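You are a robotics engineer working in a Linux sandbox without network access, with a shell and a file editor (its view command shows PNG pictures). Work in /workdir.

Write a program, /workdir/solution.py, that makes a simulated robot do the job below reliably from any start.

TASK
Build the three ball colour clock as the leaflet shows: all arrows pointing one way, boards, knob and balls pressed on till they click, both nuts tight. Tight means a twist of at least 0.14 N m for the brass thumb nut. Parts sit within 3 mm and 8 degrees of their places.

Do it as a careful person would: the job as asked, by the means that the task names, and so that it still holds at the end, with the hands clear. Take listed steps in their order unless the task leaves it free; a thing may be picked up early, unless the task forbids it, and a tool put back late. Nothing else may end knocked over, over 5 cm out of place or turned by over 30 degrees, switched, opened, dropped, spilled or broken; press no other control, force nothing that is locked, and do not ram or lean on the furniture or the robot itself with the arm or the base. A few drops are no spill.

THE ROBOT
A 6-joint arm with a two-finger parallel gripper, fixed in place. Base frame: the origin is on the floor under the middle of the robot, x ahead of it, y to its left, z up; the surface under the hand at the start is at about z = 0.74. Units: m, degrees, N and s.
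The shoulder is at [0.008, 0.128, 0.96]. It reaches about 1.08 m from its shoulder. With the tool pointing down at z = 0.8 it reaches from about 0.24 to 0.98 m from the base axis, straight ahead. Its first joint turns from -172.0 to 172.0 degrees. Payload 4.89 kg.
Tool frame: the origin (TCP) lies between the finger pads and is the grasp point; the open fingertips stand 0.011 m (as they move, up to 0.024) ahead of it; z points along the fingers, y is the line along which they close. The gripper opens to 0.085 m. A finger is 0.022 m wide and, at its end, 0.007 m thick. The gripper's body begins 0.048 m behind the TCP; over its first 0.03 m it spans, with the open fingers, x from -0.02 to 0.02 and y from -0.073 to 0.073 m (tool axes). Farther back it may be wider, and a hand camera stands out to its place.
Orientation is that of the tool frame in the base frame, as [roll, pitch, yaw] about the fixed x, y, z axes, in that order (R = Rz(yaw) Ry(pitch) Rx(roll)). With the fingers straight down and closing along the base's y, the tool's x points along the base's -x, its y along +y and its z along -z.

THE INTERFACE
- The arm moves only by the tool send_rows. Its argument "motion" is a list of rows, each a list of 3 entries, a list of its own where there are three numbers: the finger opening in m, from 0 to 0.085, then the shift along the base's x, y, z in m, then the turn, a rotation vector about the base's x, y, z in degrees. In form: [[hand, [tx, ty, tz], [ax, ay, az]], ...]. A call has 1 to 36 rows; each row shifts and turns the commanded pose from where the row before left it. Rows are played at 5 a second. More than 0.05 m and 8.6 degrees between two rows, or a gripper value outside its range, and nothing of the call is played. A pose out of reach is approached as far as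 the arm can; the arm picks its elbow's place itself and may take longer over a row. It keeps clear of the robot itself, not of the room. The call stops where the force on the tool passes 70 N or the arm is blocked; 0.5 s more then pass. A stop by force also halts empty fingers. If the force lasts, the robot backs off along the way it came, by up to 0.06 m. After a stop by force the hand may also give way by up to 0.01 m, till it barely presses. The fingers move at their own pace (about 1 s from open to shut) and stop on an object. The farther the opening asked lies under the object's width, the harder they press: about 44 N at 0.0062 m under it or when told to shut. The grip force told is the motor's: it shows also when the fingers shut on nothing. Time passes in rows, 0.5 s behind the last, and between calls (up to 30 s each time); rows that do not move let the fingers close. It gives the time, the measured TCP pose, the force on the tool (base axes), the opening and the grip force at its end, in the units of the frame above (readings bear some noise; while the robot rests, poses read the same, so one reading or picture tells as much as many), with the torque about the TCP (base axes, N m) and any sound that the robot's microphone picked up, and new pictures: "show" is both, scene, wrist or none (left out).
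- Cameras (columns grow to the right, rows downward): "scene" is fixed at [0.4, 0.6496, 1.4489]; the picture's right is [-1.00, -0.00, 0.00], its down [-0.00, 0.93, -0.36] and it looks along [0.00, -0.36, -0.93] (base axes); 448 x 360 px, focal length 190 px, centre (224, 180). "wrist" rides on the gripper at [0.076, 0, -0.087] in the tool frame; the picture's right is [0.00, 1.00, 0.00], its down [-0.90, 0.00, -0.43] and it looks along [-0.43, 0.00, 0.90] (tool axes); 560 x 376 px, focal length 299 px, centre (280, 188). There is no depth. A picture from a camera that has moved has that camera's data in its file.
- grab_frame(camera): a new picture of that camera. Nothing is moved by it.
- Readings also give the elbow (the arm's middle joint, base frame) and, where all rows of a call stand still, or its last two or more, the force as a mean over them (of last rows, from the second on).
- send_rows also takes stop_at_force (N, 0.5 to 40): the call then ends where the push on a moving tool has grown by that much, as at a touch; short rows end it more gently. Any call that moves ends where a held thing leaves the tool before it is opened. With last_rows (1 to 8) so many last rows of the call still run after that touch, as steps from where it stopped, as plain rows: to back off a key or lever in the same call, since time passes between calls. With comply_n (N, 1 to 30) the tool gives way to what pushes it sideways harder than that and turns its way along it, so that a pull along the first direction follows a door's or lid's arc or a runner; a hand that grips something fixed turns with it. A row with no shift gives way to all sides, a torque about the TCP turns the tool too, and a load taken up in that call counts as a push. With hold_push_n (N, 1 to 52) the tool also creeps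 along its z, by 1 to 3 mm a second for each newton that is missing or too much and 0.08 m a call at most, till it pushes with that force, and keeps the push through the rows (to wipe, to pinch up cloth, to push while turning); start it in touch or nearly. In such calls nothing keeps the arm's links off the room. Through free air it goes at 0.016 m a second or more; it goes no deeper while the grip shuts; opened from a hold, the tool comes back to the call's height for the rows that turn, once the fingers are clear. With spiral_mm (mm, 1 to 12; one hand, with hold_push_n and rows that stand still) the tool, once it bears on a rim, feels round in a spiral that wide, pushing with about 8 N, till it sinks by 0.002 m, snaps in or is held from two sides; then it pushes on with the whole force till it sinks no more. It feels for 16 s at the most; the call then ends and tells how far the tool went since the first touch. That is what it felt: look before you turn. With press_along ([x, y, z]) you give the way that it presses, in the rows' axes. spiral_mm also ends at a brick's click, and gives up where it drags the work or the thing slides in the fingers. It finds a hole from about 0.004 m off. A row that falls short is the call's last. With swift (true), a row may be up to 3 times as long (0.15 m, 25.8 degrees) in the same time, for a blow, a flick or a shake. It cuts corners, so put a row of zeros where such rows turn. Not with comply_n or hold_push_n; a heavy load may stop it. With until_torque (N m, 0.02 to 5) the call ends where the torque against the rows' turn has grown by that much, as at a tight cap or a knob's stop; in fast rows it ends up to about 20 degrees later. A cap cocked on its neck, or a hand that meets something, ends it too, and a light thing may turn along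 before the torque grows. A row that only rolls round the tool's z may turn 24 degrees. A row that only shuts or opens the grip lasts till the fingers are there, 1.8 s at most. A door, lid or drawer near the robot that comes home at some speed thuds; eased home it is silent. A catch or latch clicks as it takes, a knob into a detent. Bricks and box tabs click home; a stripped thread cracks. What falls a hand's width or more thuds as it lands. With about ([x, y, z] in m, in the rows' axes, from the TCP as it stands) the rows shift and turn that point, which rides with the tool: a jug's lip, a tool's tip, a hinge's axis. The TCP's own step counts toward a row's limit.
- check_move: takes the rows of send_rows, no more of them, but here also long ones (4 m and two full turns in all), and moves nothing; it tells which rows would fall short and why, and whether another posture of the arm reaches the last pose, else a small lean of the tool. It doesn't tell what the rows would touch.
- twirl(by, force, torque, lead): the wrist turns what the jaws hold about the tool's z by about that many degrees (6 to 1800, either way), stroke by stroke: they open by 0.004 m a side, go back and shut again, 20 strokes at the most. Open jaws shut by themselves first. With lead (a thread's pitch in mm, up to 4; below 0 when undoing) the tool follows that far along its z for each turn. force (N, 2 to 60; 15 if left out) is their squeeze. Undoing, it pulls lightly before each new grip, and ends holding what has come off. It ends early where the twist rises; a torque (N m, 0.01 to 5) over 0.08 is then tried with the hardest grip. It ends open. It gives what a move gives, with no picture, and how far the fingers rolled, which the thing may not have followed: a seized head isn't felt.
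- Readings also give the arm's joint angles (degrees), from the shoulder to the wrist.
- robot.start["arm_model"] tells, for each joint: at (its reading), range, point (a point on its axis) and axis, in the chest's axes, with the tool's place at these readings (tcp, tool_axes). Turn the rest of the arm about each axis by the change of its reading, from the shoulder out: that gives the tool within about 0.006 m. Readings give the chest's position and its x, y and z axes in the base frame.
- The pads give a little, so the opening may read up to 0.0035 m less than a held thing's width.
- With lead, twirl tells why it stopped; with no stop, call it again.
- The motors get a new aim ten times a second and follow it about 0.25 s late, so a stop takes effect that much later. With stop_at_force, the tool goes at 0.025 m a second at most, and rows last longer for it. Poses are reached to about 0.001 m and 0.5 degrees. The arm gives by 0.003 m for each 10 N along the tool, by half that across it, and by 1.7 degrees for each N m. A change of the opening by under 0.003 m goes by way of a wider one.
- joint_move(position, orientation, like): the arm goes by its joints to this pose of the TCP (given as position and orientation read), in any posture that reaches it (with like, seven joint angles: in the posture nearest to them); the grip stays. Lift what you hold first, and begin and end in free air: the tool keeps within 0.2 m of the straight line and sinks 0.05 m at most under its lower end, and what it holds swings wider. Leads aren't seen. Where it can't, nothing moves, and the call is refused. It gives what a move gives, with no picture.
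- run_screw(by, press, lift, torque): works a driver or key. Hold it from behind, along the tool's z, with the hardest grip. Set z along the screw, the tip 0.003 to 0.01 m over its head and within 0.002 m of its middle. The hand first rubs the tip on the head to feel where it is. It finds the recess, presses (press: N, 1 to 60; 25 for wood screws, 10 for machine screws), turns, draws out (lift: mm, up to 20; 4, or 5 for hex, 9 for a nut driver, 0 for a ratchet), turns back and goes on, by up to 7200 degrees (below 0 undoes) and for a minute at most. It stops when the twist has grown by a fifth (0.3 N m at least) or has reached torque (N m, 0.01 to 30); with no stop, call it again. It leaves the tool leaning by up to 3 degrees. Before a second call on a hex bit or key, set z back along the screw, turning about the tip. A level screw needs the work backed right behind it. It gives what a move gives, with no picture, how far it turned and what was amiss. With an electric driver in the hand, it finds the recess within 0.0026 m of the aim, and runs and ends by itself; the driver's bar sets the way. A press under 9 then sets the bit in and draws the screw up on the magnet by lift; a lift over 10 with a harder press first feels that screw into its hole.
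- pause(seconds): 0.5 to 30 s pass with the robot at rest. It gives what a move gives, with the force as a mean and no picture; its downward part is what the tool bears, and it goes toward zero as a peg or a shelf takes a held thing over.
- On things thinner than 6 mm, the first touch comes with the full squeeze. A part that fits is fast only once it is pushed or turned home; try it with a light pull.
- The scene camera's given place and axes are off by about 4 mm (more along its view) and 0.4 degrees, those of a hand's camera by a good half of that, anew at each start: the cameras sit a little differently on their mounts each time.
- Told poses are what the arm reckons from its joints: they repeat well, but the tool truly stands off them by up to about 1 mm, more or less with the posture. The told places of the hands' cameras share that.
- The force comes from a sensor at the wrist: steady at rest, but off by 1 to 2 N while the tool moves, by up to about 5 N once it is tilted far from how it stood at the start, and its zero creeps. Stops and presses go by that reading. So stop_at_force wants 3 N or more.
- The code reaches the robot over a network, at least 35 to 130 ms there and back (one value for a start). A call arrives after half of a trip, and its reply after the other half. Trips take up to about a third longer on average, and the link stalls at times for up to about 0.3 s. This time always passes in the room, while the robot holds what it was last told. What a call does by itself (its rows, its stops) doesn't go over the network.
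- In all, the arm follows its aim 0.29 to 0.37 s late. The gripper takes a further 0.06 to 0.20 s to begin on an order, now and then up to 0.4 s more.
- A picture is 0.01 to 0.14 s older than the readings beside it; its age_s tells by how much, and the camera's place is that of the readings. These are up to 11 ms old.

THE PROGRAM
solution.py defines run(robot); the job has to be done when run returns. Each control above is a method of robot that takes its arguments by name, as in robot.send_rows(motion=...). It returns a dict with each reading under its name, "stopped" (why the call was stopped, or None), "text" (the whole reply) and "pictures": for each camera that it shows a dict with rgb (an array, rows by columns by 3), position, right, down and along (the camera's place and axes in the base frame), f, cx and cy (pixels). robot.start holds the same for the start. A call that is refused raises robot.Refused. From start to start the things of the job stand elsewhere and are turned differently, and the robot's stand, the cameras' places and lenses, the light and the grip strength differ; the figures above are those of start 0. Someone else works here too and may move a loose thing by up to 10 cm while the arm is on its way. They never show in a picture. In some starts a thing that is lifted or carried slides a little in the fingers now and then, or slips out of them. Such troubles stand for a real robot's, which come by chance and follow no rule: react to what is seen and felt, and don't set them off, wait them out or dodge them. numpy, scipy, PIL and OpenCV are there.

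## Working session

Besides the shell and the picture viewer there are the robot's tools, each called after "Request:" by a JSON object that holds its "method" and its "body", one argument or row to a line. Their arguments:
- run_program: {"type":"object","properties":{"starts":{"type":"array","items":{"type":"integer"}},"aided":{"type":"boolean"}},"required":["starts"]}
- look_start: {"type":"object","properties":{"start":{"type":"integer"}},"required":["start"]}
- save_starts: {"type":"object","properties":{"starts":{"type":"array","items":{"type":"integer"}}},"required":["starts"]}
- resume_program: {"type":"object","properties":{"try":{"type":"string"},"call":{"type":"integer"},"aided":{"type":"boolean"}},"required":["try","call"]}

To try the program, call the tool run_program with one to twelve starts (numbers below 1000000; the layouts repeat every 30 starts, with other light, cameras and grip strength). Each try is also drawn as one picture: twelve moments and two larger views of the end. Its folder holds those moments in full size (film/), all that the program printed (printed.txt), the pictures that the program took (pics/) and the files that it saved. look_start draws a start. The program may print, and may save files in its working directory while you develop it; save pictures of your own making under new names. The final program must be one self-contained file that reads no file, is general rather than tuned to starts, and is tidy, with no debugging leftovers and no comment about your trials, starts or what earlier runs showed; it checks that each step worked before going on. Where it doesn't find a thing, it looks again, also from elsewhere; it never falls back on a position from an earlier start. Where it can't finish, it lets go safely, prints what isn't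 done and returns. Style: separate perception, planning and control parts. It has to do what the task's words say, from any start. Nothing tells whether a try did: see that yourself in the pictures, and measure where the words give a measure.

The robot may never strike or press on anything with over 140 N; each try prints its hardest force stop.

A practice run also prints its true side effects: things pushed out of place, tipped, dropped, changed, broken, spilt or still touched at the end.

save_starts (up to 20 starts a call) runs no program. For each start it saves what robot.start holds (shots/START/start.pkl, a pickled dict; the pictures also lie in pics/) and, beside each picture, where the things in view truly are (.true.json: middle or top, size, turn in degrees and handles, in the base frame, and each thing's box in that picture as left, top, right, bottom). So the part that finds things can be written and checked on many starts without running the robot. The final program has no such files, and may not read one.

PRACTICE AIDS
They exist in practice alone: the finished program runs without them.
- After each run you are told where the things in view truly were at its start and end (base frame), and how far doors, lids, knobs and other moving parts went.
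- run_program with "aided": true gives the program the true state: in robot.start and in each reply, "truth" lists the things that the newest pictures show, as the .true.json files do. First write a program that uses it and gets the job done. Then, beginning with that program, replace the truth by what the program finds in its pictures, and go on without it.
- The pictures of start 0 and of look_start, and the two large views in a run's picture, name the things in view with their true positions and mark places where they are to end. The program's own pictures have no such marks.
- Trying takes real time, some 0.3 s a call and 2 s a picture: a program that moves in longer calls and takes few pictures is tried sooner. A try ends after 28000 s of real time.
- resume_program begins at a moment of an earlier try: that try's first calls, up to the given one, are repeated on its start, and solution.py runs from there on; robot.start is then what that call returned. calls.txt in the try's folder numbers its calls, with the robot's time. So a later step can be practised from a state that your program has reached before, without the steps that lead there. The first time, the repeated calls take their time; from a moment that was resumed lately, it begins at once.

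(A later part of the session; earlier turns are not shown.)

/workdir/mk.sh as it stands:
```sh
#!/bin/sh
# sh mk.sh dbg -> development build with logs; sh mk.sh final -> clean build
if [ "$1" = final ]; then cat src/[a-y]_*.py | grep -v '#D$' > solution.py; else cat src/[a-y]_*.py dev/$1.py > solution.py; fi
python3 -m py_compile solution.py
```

Request:
{"method": "run_program", "body": {
  "starts": [151,153,154,155,156,159,160,165,166,169,172,179],
  "aided": true
}}

```text
start 151: the program ran to its end; ended at 2437 s after 991 calls; force stops 0; side effects: none; picture: runs/029_start151/film.png
truly, at the start (base frame, m): clock kit base middle [0.349, 0.502, 0.769], turned -45.0 degrees; black ball bar middle [0.241, 0.414, 0.765], turned 154.0 degrees; cream spacer middle [0.058, 0.499, 0.749], turned 17.0 degrees; cream spacer middle [0.274, 0.659, 0.757], turned 26.0 degrees; blue controller board middle [0.168, 0.842, 0.752], turned 30.0 degrees; red timekeeper board middle [0.046, 0.659, 0.752], turned 76.0 degrees; green lamp board middle [0.072, 0.452, 0.747], turned -98.0 degrees; green lamp board middle [0.264, 0.722, 0.753], turned 105.0 degrees; green lamp board middle [-0.018, 0.611, 0.747], turned -176.0 degrees; orange setting knob middle [0.324, 0.652, 0.755], turned -85.0 degrees; brass thumb nut middle [0.585, 0.298, 0.755], turned 139.0 degrees; white diffuser ball middle [0.377, 0.327, 0.768], turned -63.0 degrees; white diffuser ball middle [0.703, 0.435, 0.76], turned 98.0 degrees; white diffuser ball middle [0.566, 0.117, 0.76], turned -109.0 degrees; grey project board middle [0.314, 0.467, 0.749], turned -45.0 degrees
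truly, at the end (base frame, m): clock kit base middle [0.349, 0.502, 0.769], turned -45.0 degrees; black ball bar middle [0.371, 0.523, 0.782], turned -45.0 degrees; blue controller board middle [0.301, 0.504, 0.77], turned -45.0 degrees; red timekeeper board middle [0.369, 0.437, 0.763], turned -45.0 degrees; orange setting knob middle [0.316, 0.49, 0.78], turned -176.0 degrees; brass thumb nut middle [0.302, 0.591, 0.788], turned 72.0 degrees; brass thumb nut middle [0.438, 0.455, 0.788], turned -121.0 degrees; white diffuser ball middle [0.371, 0.523, 0.801], turned 12.0 degrees; white diffuser ball middle [0.338, 0.555, 0.801], turned 7.0 degrees; white diffuser ball middle [0.403, 0.491, 0.801], turned 97.0 degrees; grey project board middle [0.314, 0.467, 0.749], turned -45.0 degrees; colour clock leaflet middle [0.541, 0.69, 0.873], turned -34.0 degrees
right green board: the part slipped out of the fingers
knob: the part slipped out of the fingers
knob: there is no way to take the part
left spacer: the part slipped out of the fingers
right nut: the part slipped out of the fingers
right nut: the part slipped out of the fingers
right nut: the part slipped out of the fingers
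right nut: the part slipped out of the fingers
right ball: the part slipped out of the fingers
The clock is built.
cpu 253 calls 991

start 153: the program ran to its end; ended at 2744 s after 1160 calls; force stops 0; side effects: none; picture: runs/029_start153/film.png
truly, at the start (base frame, m): clock kit base middle [0.552, 0.524, 0.768], turned -134.0 degrees; black ball bar middle [0.449, 0.377, 0.762], turned -33.0 degrees; cream spacer middle [0.213, 0.511, 0.749], turned -49.0 degrees; cream spacer middle [0.297, 0.525, 0.757], turned -38.0 degrees; blue controller board middle [0.393, 0.605, 0.76], turned -173.0 degrees; red timekeeper board middle [0.201, 0.729, 0.746], turned -5.0 degrees; green lamp board middle [0.281, 0.779, 0.747], turned -9.0 degrees; green lamp board middle [0.274, 0.717, 0.747], turned 107.0 degrees; green lamp board middle [0.458, 0.641, 0.755], turned 150.0 degrees; orange setting knob middle [0.537, 0.666, 0.747], turned -66.0 degrees; brass thumb nut middle [0.602, 0.254, 0.755], turned -146.0 degrees; brass thumb nut middle [0.675, 0.217, 0.755], turned -179.0 degrees; white diffuser ball middle [0.721, 0.448, 0.768], turned -25.0 degrees; white diffuser ball middle [0.657, 0.373, 0.768], turned 162.0 degrees; white diffuser ball middle [0.629, 0.179, 0.768], turned -116.0 degrees; grey project board middle [0.526, 0.467, 0.749], turned -45.0 degrees
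truly, at the end (base frame, m): clock kit base middle [0.553, 0.524, 0.768], turned -134.0 degrees; black ball bar middle [0.574, 0.504, 0.781], turned 46.0 degrees; blue controller board middle [0.554, 0.572, 0.768], turned -134.0 degrees; red timekeeper board middle [0.488, 0.503, 0.763], turned -134.0 degrees; orange setting knob middle [0.54, 0.557, 0.779], turned 55.0 degrees; brass thumb nut middle [0.507, 0.435, 0.789], turned -166.0 degrees; brass thumb nut middle [0.641, 0.572, 0.786], turned 119.0 degrees; white diffuser ball middle [0.575, 0.504, 0.8], turned 81.0 degrees; white diffuser ball middle [0.543, 0.471, 0.801], turned 163.0 degrees; white diffuser ball middle [0.607, 0.538, 0.8], turned 143.0 degrees; grey project board middle [0.526, 0.467, 0.749], turned -45.0 degrees; colour clock leaflet middle [0.806, 0.65, 0.873], turned -33.0 degrees
left green board: the part is no longer there
knob: the part slipped out of the fingers
left spacer: the part slipped out of the fingers
right spacer: the part has shifted in the fingers
bar: the part slipped out of the fingers
left nut: the part slipped out of the fingers
left nut: the part slipped out of the fingers
left ball: the part slipped out of the fingers
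right ball: the part doesn't go on
right ball: the part slipped out of the fingers
right ball: the part doesn't go on
right ball: the part doesn't go on
right ball: the part slipped out of the fingers
The clock is built.
cpu 246 calls 1160

start 154: the program ran to its end; ended at 3190 s after 1131 calls; force stops 0; side effects: none; picture: runs/029_start154/film.png
truly, at the start (base frame, m): clock kit base middle [0.385, 0.608, 0.769], turned -45.0 degrees; black ball bar middle [0.274, 0.493, 0.761], turned -69.0 degrees; blue controller board middle [0.098, 0.591, 0.756], turned 143.0 degrees; red timekeeper board middle [0.166, 0.834, 0.754], turned 59.0 degrees; green lamp board middle [0.078, 0.807, 0.747], turned 155.0 degrees; green lamp board middle [0.087, 0.74, 0.755], turned -64.0 degrees; green lamp board middle [0.217, 0.68, 0.755], turned -147.0 degrees; brass thumb nut middle [0.468, 0.27, 0.755], turned -55.0 degrees; brass thumb nut middle [0.524, 0.306, 0.755], turned 66.0 degrees; white diffuser ball middle [0.357, 0.323, 0.76], turned 165.0 degrees; white diffuser ball middle [0.742, 0.553, 0.76], turned -95.0 degrees; white diffuser ball middle [0.589, 0.433, 0.768], turned -127.0 degrees; grey project board middle [0.349, 0.573, 0.749], turned -45.0 degrees
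truly, at the end (base frame, m): clock kit base middle [0.385, 0.608, 0.769], turned -45.0 degrees; black ball bar middle [0.274, 0.493, 0.761], turned -69.0 degrees; blue controller board middle [0.337, 0.61, 0.77], turned -45.0 degrees; red timekeeper board middle [0.404, 0.543, 0.764], turned -45.0 degrees; green lamp board middle [0.406, 0.629, 0.765], turned -45.0 degrees; green lamp board middle [0.373, 0.662, 0.765], turned -46.0 degrees; white diffuser ball middle [0.357, 0.323, 0.76], turned 165.0 degrees; white diffuser ball middle [0.742, 0.553, 0.76], turned -95.0 degrees; white diffuser ball middle [0.589, 0.433, 0.768], turned -127.0 degrees; colour clock leaflet middle [0.561, 0.752, 0.873], turned -37.0 degrees; grey project board middle [0.349, 0.573, 0.749], turned -45.0 degrees
left green board: the part is no longer there
left green board: the part slipped out of the fingers
knob: the part slipped out of the fingers
knob: no knob is to be found
knob: the arm stopped on its way: out of reach
knob: no knob is to be found
knob: the arm stopped on its way: out of reach
knob: no knob is to be found
knob: there is no place to look from
knob: there is no place to look from
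Not done: knob, left spacer, right spacer, bar, left nut, right nut, left ball, middle ball, right ball
cpu 852 calls 1131

start 155: the program ran to its end; ended at 2263 s after 987 calls; force stops 0; side effects: none; picture: runs/029_start155/film.png
truly, at the start (base frame, m): clock kit base middle [0.42, 0.431, 0.769], turned -45.0 degrees; black ball bar middle [0.327, 0.338, 0.765], turned -45.0 degrees; blue controller board middle [0.296, 0.558, 0.76], turned -90.0 degrees; red timekeeper board middle [0.198, 0.356, 0.746], turned -98.0 degrees; green lamp board middle [0.281, 0.274, 0.747], turned -130.0 degrees; green lamp board middle [0.135, 0.675, 0.747], turned 82.0 degrees; green lamp board middle [0.122, 0.446, 0.752], turned -65.0 degrees; brass thumb nut middle [0.595, 0.076, 0.747], turned 59.0 degrees; brass thumb nut middle [0.715, 0.283, 0.747], turned -177.0 degrees; white diffuser ball middle [0.563, 0.126, 0.768], turned -130.0 degrees; white diffuser ball middle [0.605, 0.205, 0.768], turned 86.0 degrees; white diffuser ball middle [0.519, 0.233, 0.768], turned -166.0 degrees; grey project board middle [0.385, 0.396, 0.749], turned -45.0 degrees
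truly, at the end (base frame, m): clock kit base middle [0.42, 0.431, 0.769], turned -45.0 degrees; black ball bar middle [0.441, 0.453, 0.782], turned 135.0 degrees; blue controller board middle [0.372, 0.433, 0.77], turned -45.0 degrees; red timekeeper board middle [0.44, 0.366, 0.764], turned -44.0 degrees; orange setting knob middle [0.387, 0.419, 0.78], turned 52.0 degrees; brass thumb nut middle [0.509, 0.385, 0.788], turned 140.0 degrees; brass thumb nut middle [0.373, 0.52, 0.788], turned 131.0 degrees; white diffuser ball middle [0.408, 0.485, 0.801], turned 173.0 degrees; white diffuser ball middle [0.473, 0.421, 0.801], turned -153.0 degrees; white diffuser ball middle [0.441, 0.453, 0.801], turned 150.0 degrees; grey project board middle [0.385, 0.396, 0.749], turned -45.0 degrees; colour clock leaflet middle [0.562, 0.641, 0.873], turned -33.0 degrees
red board: the part slipped out of the fingers
red board: the part slipped out of the fingers
knob: the part slipped out of the fingers
knob: the part slipped out of the fingers
left nut: the part slipped out of the fingers
right nut: the part slipped out of the fingers
middle ball: the part slipped out of the fingers
right ball: the part doesn't go on
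The clock is built.
cpu 203 calls 987

start 156: the program ran to its end; ended at 1369 s after 640 calls; force stops 0; side effects: none; picture: runs/029_start156/film.png
truly, at the start (base frame, m): clock kit base middle [0.526, 0.608, 0.769], turned -45.0 degrees; black ball bar middle [0.433, 0.515, 0.765], turned -45.0 degrees; cream spacer middle [0.425, 0.388, 0.749], turned 165.0 degrees; cream spacer middle [0.367, 0.446, 0.749], turned 37.0 degrees; blue controller board middle [0.369, 0.774, 0.76], turned -39.0 degrees; brass thumb nut middle [0.564, 0.344, 0.755], turned -45.0 degrees; white diffuser ball middle [0.518, 0.302, 0.76], turned 155.0 degrees; white diffuser ball middle [0.464, 0.348, 0.76], turned -129.0 degrees; white diffuser ball middle [0.652, 0.506, 0.768], turned -144.0 degrees; grey project board middle [0.491, 0.573, 0.749], turned -45.0 degrees
truly, at the end (base frame, m): clock kit base middle [0.526, 0.608, 0.769], turned -45.0 degrees; black ball bar middle [0.433, 0.515, 0.765], turned -45.0 degrees; cream spacer middle [0.48, 0.697, 0.767], turned -154.0 degrees; blue controller board middle [0.479, 0.61, 0.77], turned -44.0 degrees; green lamp board middle [0.515, 0.662, 0.765], turned -45.0 degrees; white diffuser ball middle [0.518, 0.302, 0.76], turned 155.0 degrees; white diffuser ball middle [0.464, 0.348, 0.76], turned -129.0 degrees
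left green board: the fingers didn't close on the part
middle green board: the part slipped out of the fingers
knob: the part slipped out of the fingers
right spacer: the part slipped out of the fingers
right spacer: no spacer is to be found
right spacer: no spacer is to be found
right spacer: no spacer is to be found
right spacer: no spacer is to be found
right spacer: no spacer is to be found
right spacer: no spacer is to be found
right spacer: no spacer is to be found
Not done: right spacer, bar, left nut, right nut, left ball, middle ball, right ball
cpu 171 calls 640

start 159: the program ran to its end; ended at 2088 s after 852 calls; force stops 0; side effects: none; picture: runs/029_start159/film.png
truly, at the start (base frame, m): clock kit base middle [0.349, 0.573, 0.769], turned -45.0 degrees; black ball bar middle [0.256, 0.479, 0.765], turned -45.0 degrees; blue controller board middle [0.005, 0.622, 0.757], turned 17.0 degrees; red timekeeper board middle [0.181, 0.642, 0.754], turned 117.0 degrees; green lamp board middle [0.218, 0.852, 0.747], turned -73.0 degrees; green lamp board middle [0.168, 0.43, 0.747], turned -10.0 degrees; green lamp board middle [-0.016, 0.725, 0.747], turned -29.0 degrees; brass thumb nut middle [0.496, 0.58, 0.747], turned 124.0 degrees; white diffuser ball middle [0.446, 0.433, 0.768], turned 43.0 degrees; white diffuser ball middle [0.494, 0.345, 0.768], turned 60.0 degrees; white diffuser ball middle [0.387, 0.326, 0.768], turned -64.0 degrees
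truly, at the end (base frame, m): clock kit base middle [0.349, 0.573, 0.769], turned -45.0 degrees; black ball bar middle [0.371, 0.595, 0.782], turned 135.0 degrees; blue controller board middle [0.302, 0.575, 0.77], turned -45.0 degrees; red timekeeper board middle [0.369, 0.508, 0.763], turned -45.0 degrees; orange setting knob middle [0.316, 0.561, 0.78], turned 23.0 degrees; brass thumb nut middle [0.438, 0.526, 0.788], turned -114.0 degrees; brass thumb nut middle [0.303, 0.662, 0.788], turned 81.0 degrees; white diffuser ball middle [0.338, 0.627, 0.801], turned -109.0 degrees; white diffuser ball middle [0.371, 0.595, 0.801], turned 139.0 degrees; white diffuser ball middle [0.403, 0.562, 0.801], turned -124.0 degrees; grey project board middle [0.314, 0.537, 0.749], turned -45.0 degrees; colour clock leaflet middle [0.564, 0.705, 0.873], turned -46.0 degrees
right green board: the part slipped out of the fingers
knob: the part slipped out of the fingers
left spacer: the part slipped out of the fingers
left nut: the part slipped out of the fingers
left nut: the part slipped out of the fingers
middle ball: the part slipped out of the fingers
The clock is built.
cpu 147 calls 852

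start 160: the program ran to its end; ended at 2233 s after 1039 calls; force stops 0; side effects: clock ball2 on the floor; picture: runs/029_start160/film.png
truly, at the start (base frame, m): clock kit base middle [0.385, 0.467, 0.769], turned -45.0 degrees; black ball bar middle [0.291, 0.332, 0.762], turned -77.0 degrees; cream spacer middle [0.349, 0.67, 0.749], turned -62.0 degrees; blue controller board middle [0.186, 0.573, 0.76], turned -14.0 degrees; red timekeeper board middle [0.221, 0.753, 0.75], turned 2.0 degrees; green lamp board middle [0.225, 0.511, 0.755], turned -128.0 degrees; green lamp board middle [0.302, 0.713, 0.747], turned -136.0 degrees; orange setting knob middle [0.478, 0.542, 0.747], turned -98.0 degrees; brass thumb nut middle [0.627, 0.337, 0.755], turned 87.0 degrees; brass thumb nut middle [0.524, 0.194, 0.755], turned -137.0 degrees; white diffuser ball middle [0.577, 0.387, 0.768], turned -164.0 degrees; white diffuser ball middle [0.701, 0.179, 0.76], turned -102.0 degrees; white diffuser ball middle [0.35, 0.175, 0.76], turned 43.0 degrees; grey project board middle [0.349, 0.431, 0.749], turned -45.0 degrees; colour clock leaflet middle [0.516, 0.721, 0.873], turned -53.0 degrees
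truly, at the end (base frame, m): clock kit base middle [0.384, 0.467, 0.769], turned -45.0 degrees; black ball bar middle [0.406, 0.488, 0.782], turned -45.0 degrees; blue controller board middle [0.337, 0.469, 0.77], turned -45.0 degrees; red timekeeper board middle [0.404, 0.402, 0.763], turned -45.0 degrees; brass thumb nut middle [0.473, 0.42, 0.788], turned -38.0 degrees; white diffuser ball middle [0.438, 0.455, 0.801], turned 76.0 degrees; white diffuser ball middle [0.406, 0.488, 0.801], turned 114.0 degrees; grey project board middle [0.349, 0.431, 0.749], turned -45.0 degrees; colour clock leaflet middle [0.516, 0.721, 0.873], turned -53.0 degrees
right green board: the part slipped out of the fingers
knob: the part slipped out of the fingers
left spacer: the part slipped out of the fingers
left nut: the part slipped out of the fingers
right nut: the part slipped out of the fingers
right nut: the part slipped out of the fingers
left ball: the part slipped out of the fingers
middle ball: the part doesn't go on
right ball: no ball is to be found
right ball: no ball is to be found
right ball: no ball is to be found
right ball: no ball is to be found
right ball: no ball is to be found
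right ball: no ball is to be found
right ball: no ball is to be found
right ball: no ball is to be found
Not done: right ball
cpu 182 calls 1039

start 165: the program ran to its end; ended at 801 s after 399 calls; force stops 0; side effects: none; picture: runs/029_start165/film.png
truly, at the start (base frame, m): clock kit base middle [0.455, 0.679, 0.769], turned -45.0 degrees; black ball bar middle [0.362, 0.585, 0.765], turned -45.0 degrees; blue controller board middle [0.27, 0.731, 0.76], turned 0.0 degrees; red timekeeper board middle [0.083, 0.763, 0.746], turned -140.0 degrees; green lamp board middle [0.525, 0.536, 0.755], turned 170.0 degrees; green lamp board middle [0.182, 0.934, 0.747], turned -118.0 degrees; green lamp board middle [0.373, 0.943, 0.747], turned 30.0 degrees; orange setting knob middle [0.322, 0.482, 0.747], turned -9.0 degrees; brass thumb nut middle [0.571, 0.375, 0.755], turned 179.0 degrees; brass thumb nut middle [0.461, 0.458, 0.755], turned 8.0 degrees; white diffuser ball middle [0.779, 0.493, 0.76], turned 102.0 degrees; white diffuser ball middle [0.457, 0.338, 0.76], turned -167.0 degrees; white diffuser ball middle [0.619, 0.535, 0.768], turned 40.0 degrees
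truly, at the end (base frame, m): clock kit base middle [0.455, 0.679, 0.769], turned -45.0 degrees; black ball bar middle [0.362, 0.586, 0.765], turned -45.0 degrees; blue controller board middle [0.408, 0.681, 0.77], turned -45.0 degrees; red timekeeper board middle [0.475, 0.614, 0.763], turned -45.0 degrees; green lamp board middle [0.509, 0.668, 0.765], turned -45.0 degrees; green lamp board middle [0.477, 0.7, 0.765], turned -45.0 degrees; green lamp board middle [0.444, 0.733, 0.765], turned -45.0 degrees; brass thumb nut middle [0.571, 0.376, 0.755], turned 179.0 degrees; brass thumb nut middle [0.461, 0.458, 0.755], turned 8.0 degrees; white diffuser ball middle [0.779, 0.493, 0.76], turned 102.0 degrees; white diffuser ball middle [0.457, 0.338, 0.76], turned -167.0 degrees; white diffuser ball middle [0.619, 0.535, 0.768], turned 40.0 degrees; colour clock leaflet middle [0.643, 0.832, 0.873], turned -44.0 degrees; grey project board middle [0.42, 0.644, 0.749], turned -45.0 degrees
knob: the part slipped out of the fingers
knob: no knob is to be found
knob: no knob is to be found
knob: no knob is to be found
knob: no knob is to be found
knob: no knob is to be found
knob: no knob is to be found
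knob: no knob is to be found
Not done: knob, left spacer, right spacer, bar, left nut, right nut, left ball, middle ball, right ball
cpu 115 calls 399

start 166: the program ran to its end; ended at 1943 s after 812 calls; force stops 0; side effects: none; picture: runs/029_start166/film.png
truly, at the start (base frame, m): clock kit base middle [0.526, 0.467, 0.769], turned -45.0 degrees; black ball bar middle [0.303, 0.44, 0.76], turned -19.0 degrees; cream spacer middle [0.369, 0.305, 0.749], turned -140.0 degrees; blue controller board middle [0.395, 0.835, 0.752], turned -71.0 degrees; green lamp board middle [0.433, 0.697, 0.753], turned -119.0 degrees; green lamp board middle [0.533, 0.611, 0.747], turned -69.0 degrees; brass thumb nut middle [0.454, 0.25, 0.751], turned 137.0 degrees; brass thumb nut middle [0.626, 0.521, 0.747], turned 125.0 degrees; white diffuser ball middle [0.617, 0.344, 0.768], turned 95.0 degrees; white diffuser ball middle [0.569, 0.165, 0.768], turned 81.0 degrees; white diffuser ball middle [0.888, 0.217, 0.76], turned -10.0 degrees; grey project board middle [0.491, 0.431, 0.749], turned -45.0 degrees; colour clock leaflet middle [0.7, 0.693, 0.873], turned -50.0 degrees
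truly, at the end (base frame, m): clock kit base middle [0.526, 0.467, 0.769], turned -45.0 degrees; black ball bar middle [0.548, 0.488, 0.782], turned 135.0 degrees; blue controller board middle [0.479, 0.469, 0.77], turned -45.0 degrees; white diffuser ball middle [0.548, 0.488, 0.801], turned 50.0 degrees; white diffuser ball middle [0.581, 0.455, 0.801], turned 52.0 degrees; white diffuser ball middle [0.766, 0.31, 0.768], turned -23.0 degrees; colour clock leaflet middle [0.7, 0.693, 0.873], turned -50.0 degrees
right green board: the part slipped out of the fingers
knob: the part slipped out of the fingers
knob: the part is no longer there
left spacer: the part slipped out of the fingers
left nut: the part slipped out of the fingers
left nut: the part slipped out of the fingers
middle ball: the part slipped out of the fingers
right ball: there is no place to look from
right ball: there is no place to look from
right ball: there is no place to look from
right ball: there is no place to look from
right ball: there is no place to look from
right ball: there is no place to look from
right ball: there is no place to look from
right ball: there is no place to look from
Not done: right ball
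cpu 169 calls 812

start 169: the program ran to its end; ended at 2104 s after 897 calls; force stops 0; side effects: none; picture: runs/029_start169/film.png
truly, at the start (base frame, m): clock kit base middle [0.526, 0.467, 0.769], turned -45.0 degrees; black ball bar middle [0.248, 0.438, 0.747], turned 137.0 degrees; cream spacer middle [0.146, 0.62, 0.749], turned 80.0 degrees; blue controller board middle [0.315, 0.692, 0.76], turned 129.0 degrees; red timekeeper board middle [0.38, 0.352, 0.754], turned 7.0 degrees; green lamp board middle [0.334, 0.754, 0.747], turned -87.0 degrees; green lamp board middle [0.226, 0.631, 0.752], turned -51.0 degrees; green lamp board middle [0.368, 0.641, 0.755], turned -68.0 degrees; orange setting knob middle [0.192, 0.57, 0.755], turned 13.0 degrees; brass thumb nut middle [0.778, 0.249, 0.751], turned -132.0 degrees; brass thumb nut middle [0.807, 0.325, 0.749], turned -104.0 degrees; white diffuser ball middle [0.608, 0.279, 0.768], turned -47.0 degrees; white diffuser ball middle [0.766, 0.114, 0.76], turned 11.0 degrees; white diffuser ball middle [0.542, 0.132, 0.76], turned -119.0 degrees; grey project board middle [0.491, 0.431, 0.749], turned -45.0 degrees
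truly, at the end (base frame, m): clock kit base middle [0.526, 0.467, 0.769], turned -45.0 degrees; black ball bar middle [0.548, 0.487, 0.782], turned -45.0 degrees; blue controller board middle [0.479, 0.469, 0.77], turned -45.0 degrees; red timekeeper board middle [0.546, 0.402, 0.763], turned -45.0 degrees; orange setting knob middle [0.493, 0.455, 0.78], turned 21.0 degrees; brass thumb nut middle [0.615, 0.42, 0.788], turned 50.0 degrees; brass thumb nut middle [0.479, 0.556, 0.788], turned -49.0 degrees; white diffuser ball middle [0.548, 0.487, 0.801], turned -108.0 degrees; white diffuser ball middle [0.515, 0.52, 0.801], turned -26.0 degrees; white diffuser ball middle [0.581, 0.455, 0.801], turned 2.0 degrees; grey project board middle [0.491, 0.431, 0.749], turned -45.0 degrees; colour clock leaflet middle [0.699, 0.682, 0.873], turned -31.0 degrees
blue board: the part slipped out of the fingers
knob: the part is no longer there
knob: the part slipped out of the fingers
knob: the part isn't on its seat
left spacer: the part slipped out of the fingers
right nut: the part slipped out of the fingers
right nut: the part slipped out of the fingers
middle ball: the part slipped out of the fingers
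The clock is built.
cpu 138 calls 897

start 172: the program ran to its end; ended at 2124 s after 876 calls; force stops 0; side effects: none; picture: runs/029_start172/film.png
truly, at the start (base frame, m): clock kit base middle [0.526, 0.537, 0.769], turned -45.0 degrees; black ball bar middle [0.408, 0.381, 0.754], turned 140.0 degrees; cream spacer middle [0.334, 0.643, 0.757], turned 25.0 degrees; cream spacer middle [0.247, 0.79, 0.749], turned 154.0 degrees; blue controller board middle [0.196, 0.741, 0.752], turned 78.0 degrees; red timekeeper board middle [0.442, 0.775, 0.746], turned -90.0 degrees; green lamp board middle [0.31, 0.732, 0.755], turned 51.0 degrees; green lamp board middle [0.111, 0.664, 0.747], turned 77.0 degrees; green lamp board middle [0.297, 0.842, 0.747], turned 112.0 degrees; orange setting knob middle [0.249, 0.552, 0.755], turned -156.0 degrees; brass thumb nut middle [0.369, 0.543, 0.755], turned 58.0 degrees; brass thumb nut middle [0.735, 0.473, 0.751], turned 134.0 degrees; white diffuser ball middle [0.794, 0.197, 0.76], turned 52.0 degrees; white diffuser ball middle [0.544, 0.354, 0.768], turned 43.0 degrees; white diffuser ball middle [0.655, 0.419, 0.768], turned -64.0 degrees; grey project board middle [0.491, 0.502, 0.749], turned -45.0 degrees
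truly, at the end (base frame, m): clock kit base middle [0.526, 0.537, 0.769], turned -45.0 degrees; black ball bar middle [0.546, 0.559, 0.782], turned 135.0 degrees; blue controller board middle [0.478, 0.539, 0.77], turned -45.0 degrees; red timekeeper board middle [0.546, 0.472, 0.763], turned -45.0 degrees; orange setting knob middle [0.492, 0.525, 0.78], turned 111.0 degrees; brass thumb nut middle [0.615, 0.491, 0.788], turned 80.0 degrees; brass thumb nut middle [0.479, 0.626, 0.788], turned -117.0 degrees; white diffuser ball middle [0.578, 0.526, 0.801], turned 66.0 degrees; white diffuser ball middle [0.513, 0.591, 0.801], turned -76.0 degrees; white diffuser ball middle [0.546, 0.559, 0.801], turned -19.0 degrees; grey project board middle [0.491, 0.502, 0.749], turned -45.0 degrees; colour clock leaflet middle [0.754, 0.712, 0.873], turned -62.0 degrees
middle green board: the part is no longer there
right green board: the part slipped out of the fingers
left spacer: the part slipped out of the fingers
right spacer: the part slipped out of the fingers
left nut: the part slipped out of the fingers
left nut: the part slipped out of the fingers
left ball: the part slipped out of the fingers
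The clock is built.
cpu 202 calls 876

start 179: the program ran to its end; ended at 2112 s after 843 calls; force stops 0; side effects: none; picture: runs/029_start179/film.png
truly, at the start (base frame, m): clock kit base middle [0.346, 0.583, 0.769], turned 144.0 degrees; black ball bar middle [0.108, 0.538, 0.754], turned -52.0 degrees; cream spacer middle [0.196, 0.427, 0.747], turned 127.0 degrees; cream spacer middle [0.255, 0.871, 0.749], turned -146.0 degrees; blue controller board middle [0.032, 0.74, 0.757], turned -30.0 degrees; red timekeeper board middle [0.097, 0.857, 0.746], turned 38.0 degrees; green lamp board middle [0.197, 0.879, 0.747], turned -112.0 degrees; green lamp board middle [-0.013, 0.624, 0.747], turned -33.0 degrees; green lamp board middle [0.137, 0.621, 0.755], turned -18.0 degrees; orange setting knob middle [0.42, 0.671, 0.747], turned 165.0 degrees; brass thumb nut middle [0.43, 0.417, 0.755], turned -68.0 degrees; brass thumb nut middle [0.231, 0.39, 0.747], turned 68.0 degrees; white diffuser ball middle [0.603, 0.576, 0.759], turned 18.0 degrees; white diffuser ball middle [0.553, 0.331, 0.768], turned -157.0 degrees; white diffuser ball middle [0.445, 0.235, 0.768], turned -38.0 degrees
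truly, at the end (base frame, m): clock kit base middle [0.345, 0.583, 0.769], turned 144.0 degrees; black ball bar middle [0.328, 0.56, 0.782], turned -36.0 degrees; blue controller board middle [0.393, 0.588, 0.77], turned 144.0 degrees; red timekeeper board middle [0.316, 0.644, 0.763], turned 144.0 degrees; orange setting knob middle [0.376, 0.6, 0.78], turned 154.0 degrees; brass thumb nut middle [0.406, 0.502, 0.788], turned 134.0 degrees; brass thumb nut middle [0.25, 0.615, 0.788], turned -34.0 degrees; white diffuser ball middle [0.365, 0.533, 0.801], turned -61.0 degrees; white diffuser ball middle [0.291, 0.587, 0.801], turned -29.0 degrees; white diffuser ball middle [0.328, 0.56, 0.801], turned 76.0 degrees; grey project board middle [0.314, 0.537, 0.749], turned -45.0 degrees; colour clock leaflet middle [0.516, 0.805, 0.873], turned -43.0 degrees
knob: the part slipped out of the fingers
right spacer: the part slipped out of the fingers
bar: the part slipped out of the fingers
left nut: the part slipped out of the fingers
left ball: the part slipped out of the fingers
left ball: the part doesn't go on
The clock is built.
cpu 123 calls 843
```

```bash
cd /workdir
sh mk.sh final; python3 dev/chk.py; grep -A14 "DROP at" runs/029_start166/log.txt | tail -32 | grep -v "  base \[" | cut -c1-200; tail -22 runs/029_start166/log.txt | cut -c1-160
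```

```text
undefined set()
unused ['_', 'run']
unknown attrs set()
long [] lines 2331
  held [-0.53 -0.03  0.05  0.01 -3.18  0.  ] 0.53  w 21.2 T: [ 0.5 -0.3  0.3] yaw 0 tilt 0
  DROP at base [-33.39  69.91  64.04]
>>> left nut: the part slipped out of the fingers
trace [(array([82., 54.,  5.]), 462), (array([38., 27.,  5.]), 312), (array([51., 58.,  5.]), 160), (array([ -5., -18.,   5.]), 147), (array([ 73., -26.,   5.]), 109)]
search [('ball', 0.76, 0), ('nut', 0.72, 36), ('ball', 0.76, 0), ('ball', 0.79, 0), ('nut', 0.82, 175)]
left nut t = 1101.9 call 544
  inspect nut -> nut 0.73 tilt 180 T: [ 0.1  0.1 -0. ] yaw 0 tilt 180
  grasp staged pitch 25 off -0.0 cost 3.83 margin 6.0 at [-0.03  0.16  0.01]
  last look [-0.17 -0.38  0.01  0.02 -0.02 -0.  ] 0.67 173
  gripped 21.5 21.1 36.7 [0.1, -1.4, -0.4] [ 0.42 -0.   -0.32]
  held [-0.08 -0.19 -0.09  0.04 -3.34 -0.04] 0.72  w 21.5 T: [ 0.5 -0.9  0.2] yaw 0 tilt 180
  park 13.0 [-0.15 -0.07  0.03] [-46.  46.   0.] tilt 93.34
  held [ 0.09  0.03  0.13  0.01 -3.79 -0.01] 0.74  w 21.2 T: [1.1 0.4 0.9] yaw 0 tilt 93
  inspect nut -> nut 0.79 tilt 90 T: [0.7 0.2 0.3] yaw 0 tilt 90
  grasp staged pitch 25 off -0.01 cost 3.16 margin 6.0 at [-0.15 -0.1   0.02]
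--
  DROP at base [256.14  59.35  75.95]
>>> middle ball: the part slipped out of the fingers
trace []
search [('ball', 0.76, 0)]
middle ball t = 1859.1 call 764
  inspect ball -> ball 0.7 tilt 0 T: [ 0.  -0.8 -0.9] yaw 0 tilt 0
  grasp direct pitch 0 off 0.0 cost 0.0 margin 6.0 at [0.15 0.03 0.03]
  last look [ 0.19  0.21  0.03 -0.   -0.    0.  ] 0.76 82
  gripped 39.7 39.7 35.7 [0.8, 0.3, 0.3] [ 0.44  0.   -0.01]
  held [-0.36 -0.15 -1.13 -0.   -0.   -0.  ] 0.85  w 39.7 T: [ 0.  -0.2 -0.6] yaw 0 tilt 0
  held [ 0.55 -0.03 -0.57 -0.   -0.   -0.  ] 0.94  w 39.7 T: [ 0.4 -0.4  0.5] yaw 0 tilt 0
   ! heard: snap stopped in row 15: the force on the tool changed by as much as was asked; the commanded po
  touch 1.0 entry 9.5 [0.1, -0.1, 0.9]
  touch 1.0 entry 9.5 [0.1, -0.1, 0.9]
  base [-0.16 -0.09 -0.16  0.01  0.01 -0.03] 0.75 1947
  measured 0.31 0.27 0.0 0.85 fast True T: [ 0.5 -0.5 -0.6] yaw 0 tilt 0
right ball t = 1915.5 call 793
stock [('ball', 0.46, 0), ('ball', 0.57, 0)]
>>> right ball: there is no place to look from
right ball t = 1938.3 call 811
>>> right ball: there is no place to look from
right ball t = 1938.3 call 811
>>> right ball: there is no place to look from
right ball t = 1938.3 call 811
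>>> right ball: there is no place to look from
right ball t = 1938.3 call 811
>>> right ball: there is no place to look from
right ball t = 1938.3 call 811
>>> right ball: there is no place to look from
right ball t = 1938.3 call 811
>>> right ball: there is no place to look from
right ball t = 1938.3 call 811
>>> right ball: there is no place to look from
>>> Not done: right ball
>>> cpu 169 calls 812
```

```bash
cd /workdir; cat src/l_eyes.py
```

```text
# ======================================================================== control: looking

ROUNDS = (((-0.3, 0.13), (-0.3, -0.08), (0, -0.08), (0.3, -0.08), (0.3, 0.13)),
          ((0.42, 0.16), (0.42, -0.08), (0.15, -0.1), (0.15, 0.12), (-0.15, 0.12), (-0.15, -0.1), (-0.42, -0.08),
           (-0.42, 0.16)))


def find_bench(arm, scene):
    """The bench, from the scene's picture; if that won't do, the hand's camera looks round from where it is."""
    views = [scene]
    for swing in (0, 60, -120, 0):
        mat = find_mat(views)
        if mat:
            return Bench(mat)
        arm.follow([arm.pose.turned(turn(swing * Z)).shifted(0.03 * Z)])
        views.append(arm.look())
    raise Trouble("the mat isn't to be found")


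class Eyes:
    """Takes the hand's camera to where it is needed, and keeps the bench up to date with what it shows.

    tumbled holds the kinds of parts that are also looked for on their sides and backs. memory holds a view of the
    whole clock as it is now, and the base's pose in it.
    """

    def __init__(self, arm, ways):
        self.arm, self.ways, self.bench = arm, ways, ways.bench
        self.rounds = itertools.cycle(ROUNDS)
        self.tumbled, self.memory = ROUND, None

    def view(self, point, distance, slant, earlier=(), apart=45):
        """A picture of a point, from another side than these earlier views."""
        arm, eyes = self.arm, [view.eye for view in earlier]
        return self.view_from(self.ways.viewpoints(point, distance, arm.pose, arm.opening, eyes, slant, apart))

    def view_from(self, poses):
        """A picture from the first of these poses that the hand can get to."""
        arm = self.arm
        for pose in itertools.islice(poses, 12):
            route = self.ways.route(arm.pose, pose, arm.opening, arm.held)
            if route:
                arm.follow(route)
                view = arm.look()
                if arm.held:
                    view.cover(arm.held.shape, arm.part().pose)
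                return view
        raise Trouble("there is no place to look from")

    def views(self, point, distance, slants):
        found = []
        for slant in slants:
            found.append(self.view(point, distance, slant, found))
        return found

    def tour(self):
        """Pictures of the whole bench; each tour takes them from other places than the last."""
        return [self.view(self.bench.mat([x, y, 0]), 0.36, 10) for x, y in next(self.rounds)]

    def explore(self, scene):
        """Finds the leaflet and the base, calibrates the camera on the base, and finds the parts."""
        bench = self.bench
        views = [self.view(bench.mat([0, 0.1, 0]), 0.45, 20)]
        bench.leaflet = find_leaflet(views + [scene], bench.mat)
        self.find_base(views)
        close = self.views(bench.base([0, 0, 0.01]), 0.2, (5, 38, 38, 38, 38))
        found, mount = calibrate(SHAPES["base"], bench.base, close, Pose())
        log("calib", found.pose.p * 1000, found.pose.yaw, found.pose.tilt, np.round(found.shares, 2), mount.p * 1000)  #D
        if min(found.shares) < 0.25:
            raise Trouble("the pictures of the base don't agree")
        bench.base, self.arm.mount = found.pose, mount
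        views[0].mount(mount)
        views += self.tour()
        bench.mat = find_mat(views) or bench.mat
        step = bench.base.p[2] - bench.table - MAT_TOP
        bench.mat = bench.mat.shifted(step * Z * (abs(step) > 0.0025 and bench.base.tilt < 1))
        bench.leaflet = find_leaflet(views, bench.mat) or bench.leaflet
        self.take_stock(views)

    def find_base(self, views):
        for again in range(3):
            found = find_base(self.tour() if again else views, self.bench.mat)
            if found:
                self.bench.base = found
                return
        raise Trouble("the base isn't to be found")

    def take_stock(self, views):
        """Replaces the list of loose parts by what these views show."""
        bench = self.bench
        backdrops = [Backdrop(view, bench) for view in views]
        bar = list(filter(None, [bench.missing("bar") and find_bar(backdrops, bench)]))
        bench.loose = bar + find_parts(backdrops, bench, bench.small_kinds(), bar, self.tumbled)
        log("stock", [(t.kind, round(float(t.merit), 2), round(t.pose.tilt)) for t in bench.loose])  #D

    def search(self, point):
        """Looks round a place for parts that have come to lie there."""
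        bench = self.bench
        backdrops = [Backdrop(view, bench) for view in self.views(point, 0.3, (5, 25))]
        bench.loose = [t for t in bench.loose if gap(t.middle, point) > 0.12 or is_there(backdrops, bench, t)]
        if bench.missing("bar") and not any(thing.kind == "bar" for thing in bench.loose):
            bench.loose += filter(None, [find_bar(backdrops, bench)])
        bench.loose += find_parts(backdrops, bench, bench.small_kinds(), bench.loose, self.tumbled, (point, 0.16))
        log("search", [(t.kind, round(float(t.merit), 2), round(t.pose.tilt)) for t in bench.loose])  #D

    def remember(self):
        """Keeps a picture of the clock, against which a part that falls on it will show."""
        self.memory = self.view(self.bench.base([0, 0, 0.015]), 0.26, 5), self.bench.base

    def trace(self, kind, point):
        """Looks for a part that was lost near a point: on the clock, and on the bench round about."""
        bench, (earlier, base) = self.bench, self.memory
        self.tumbled = SMALL
        for _ in range(2):
            stood = bench.base
            view = self.view_from([bench.base @ base.inverse() @ earlier.tool])
            if not self.track([view]):
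                self.regain_base()
            if gap(stood.p, bench.base.p) < 0.002:
                break
        backdrops = [Backdrop(view, bench)]
        backdrops[0].recall(earlier, base, bench)
        spots = [spot for spot in backdrops[0].spots(bench.loose, bench.table) if bench.over_base(spot[0])]
        log("trace", [(np.round(bench.base.local(s[0]) * 1000), round(s[1] * 1e6)) for s in spots])  #D
        for middle, _, _ in spots[:3]:
            backdrops[1:] = [Backdrop(close, bench) for close in self.views(middle, 0.2, (25, 25))]
            found = (list(filter(None, [find_bar(backdrops, bench)])) if kind == "bar" else
                     find_parts(backdrops, bench, [kind], bench.loose, SMALL, (middle, 0.03)))
            bench.loose += found
            if found:
                break
        self.search(np.array([*point[:2], bench.ground(point)]))

    def inspect(self, guess):
        """Looks closely at a part and its neighbours; gives it as it really lies, or None if it has gone."""
        bench, backdrops, found = self.bench, [], guess
        others = [t for t in bench.loose if t is not guess]
        slants, apart = ((42, 42, 42, 10), 68) if guess.kind == "ball" else ((15, 35, 35, 25), 45)
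        for slant in slants:
            earlier = [backdrop.view for backdrop in backdrops]
            view = self.view(found.middle, 0.21 if guess.kind == "bar" else 0.175, slant, earlier, apart)
            backdrops = backdrops[-2:] + [Backdrop(view, bench)]
            if len(backdrops) >= (3 if found.kind == "ball" else 2):
                found = examine(backdrops, bench, found, others, self.tumbled)
                log("  inspect", guess.kind, "->", found.kind, round(found.merit, 2), "tilt", round(found.pose.tilt), against_truth(self.arm, found))  #D
                if not 0.2 < found.merit < 0.55:
                    break
        if found.kind == "ball":
            found = with_hole(found, guess, [b.view for b in backdrops])
        there = found.merit > 0.36
        others = [t for t in others if not there or gap(t.middle, found.middle) > 0.008]
        bench.loose = [t for t in others if gap(t.middle, found.middle) > 0.08 or is_there(backdrops, bench, t)]
        bench.loose += [found] if there else []
        around = found.middle, 0.08
        bench.loose += find_parts(backdrops, bench, bench.small_kinds(), bench.loose, self.tumbled, around)
        return found if there else None

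    def find(self, kind):
        """A loose part of this kind, freshly seen from close by."""
        checked = []
        for tours in range(3):
            if tours:
                self.tumbled = SMALL if tours == 2 else self.tumbled
                self.take_stock(self.tour())
            for _ in range(10):
                suspects = [t for t in self.bench.suspects(kind) if t not in checked]
                if not suspects:
                    break
                found = self.inspect(suspects[0])
                checked.append(found)
                if found and found.kind == kind:
                    return found
                if not found and suspects[0].kind == kind:
                    self.search(suspects[0].middle)
        raise Trouble("no %s is to be found" % kind)

    def track(self, views, others=()):
        """Brings the base's pose up to date; tells whether these views show it about where it was."""
        for doubt in (1.0, 6.0):
            found = track_base(views, self.bench, doubt, others)
            log("  base", departure(found.pose, self.bench.base), round(found.support, 2), found.count)  #D
            if found.support > 0.4:
                self.bench.base = found.pose
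                return True
        return False

    def regain_base(self):
        """Finds the base again after it may have been moved."""
        views = self.views(self.bench.base.p, 0.3, (5, 25))
        if not self.track(views):
            self.find_base(views)
            if not self.track(self.views(self.bench.base.p, 0.22, (5, 35))):
                raise Trouble("the base isn't to be found")

    def measure(self, step, stance):
        """A part that should be on its seat, as two close views show it."""
        for _ in range(2):
            thing = Thing(step.kind, self.bench.seat(step) @ stance)
            views = self.views(thing.middle, 0.21 if step.kind == "bar" else 0.17, (25, 45))
            if self.track(views, [thing]):
                break
            self.regain_base()
        return find_seated(views, self.bench, thing.at(self.bench.seat(step) @ stance), step.entry)
```

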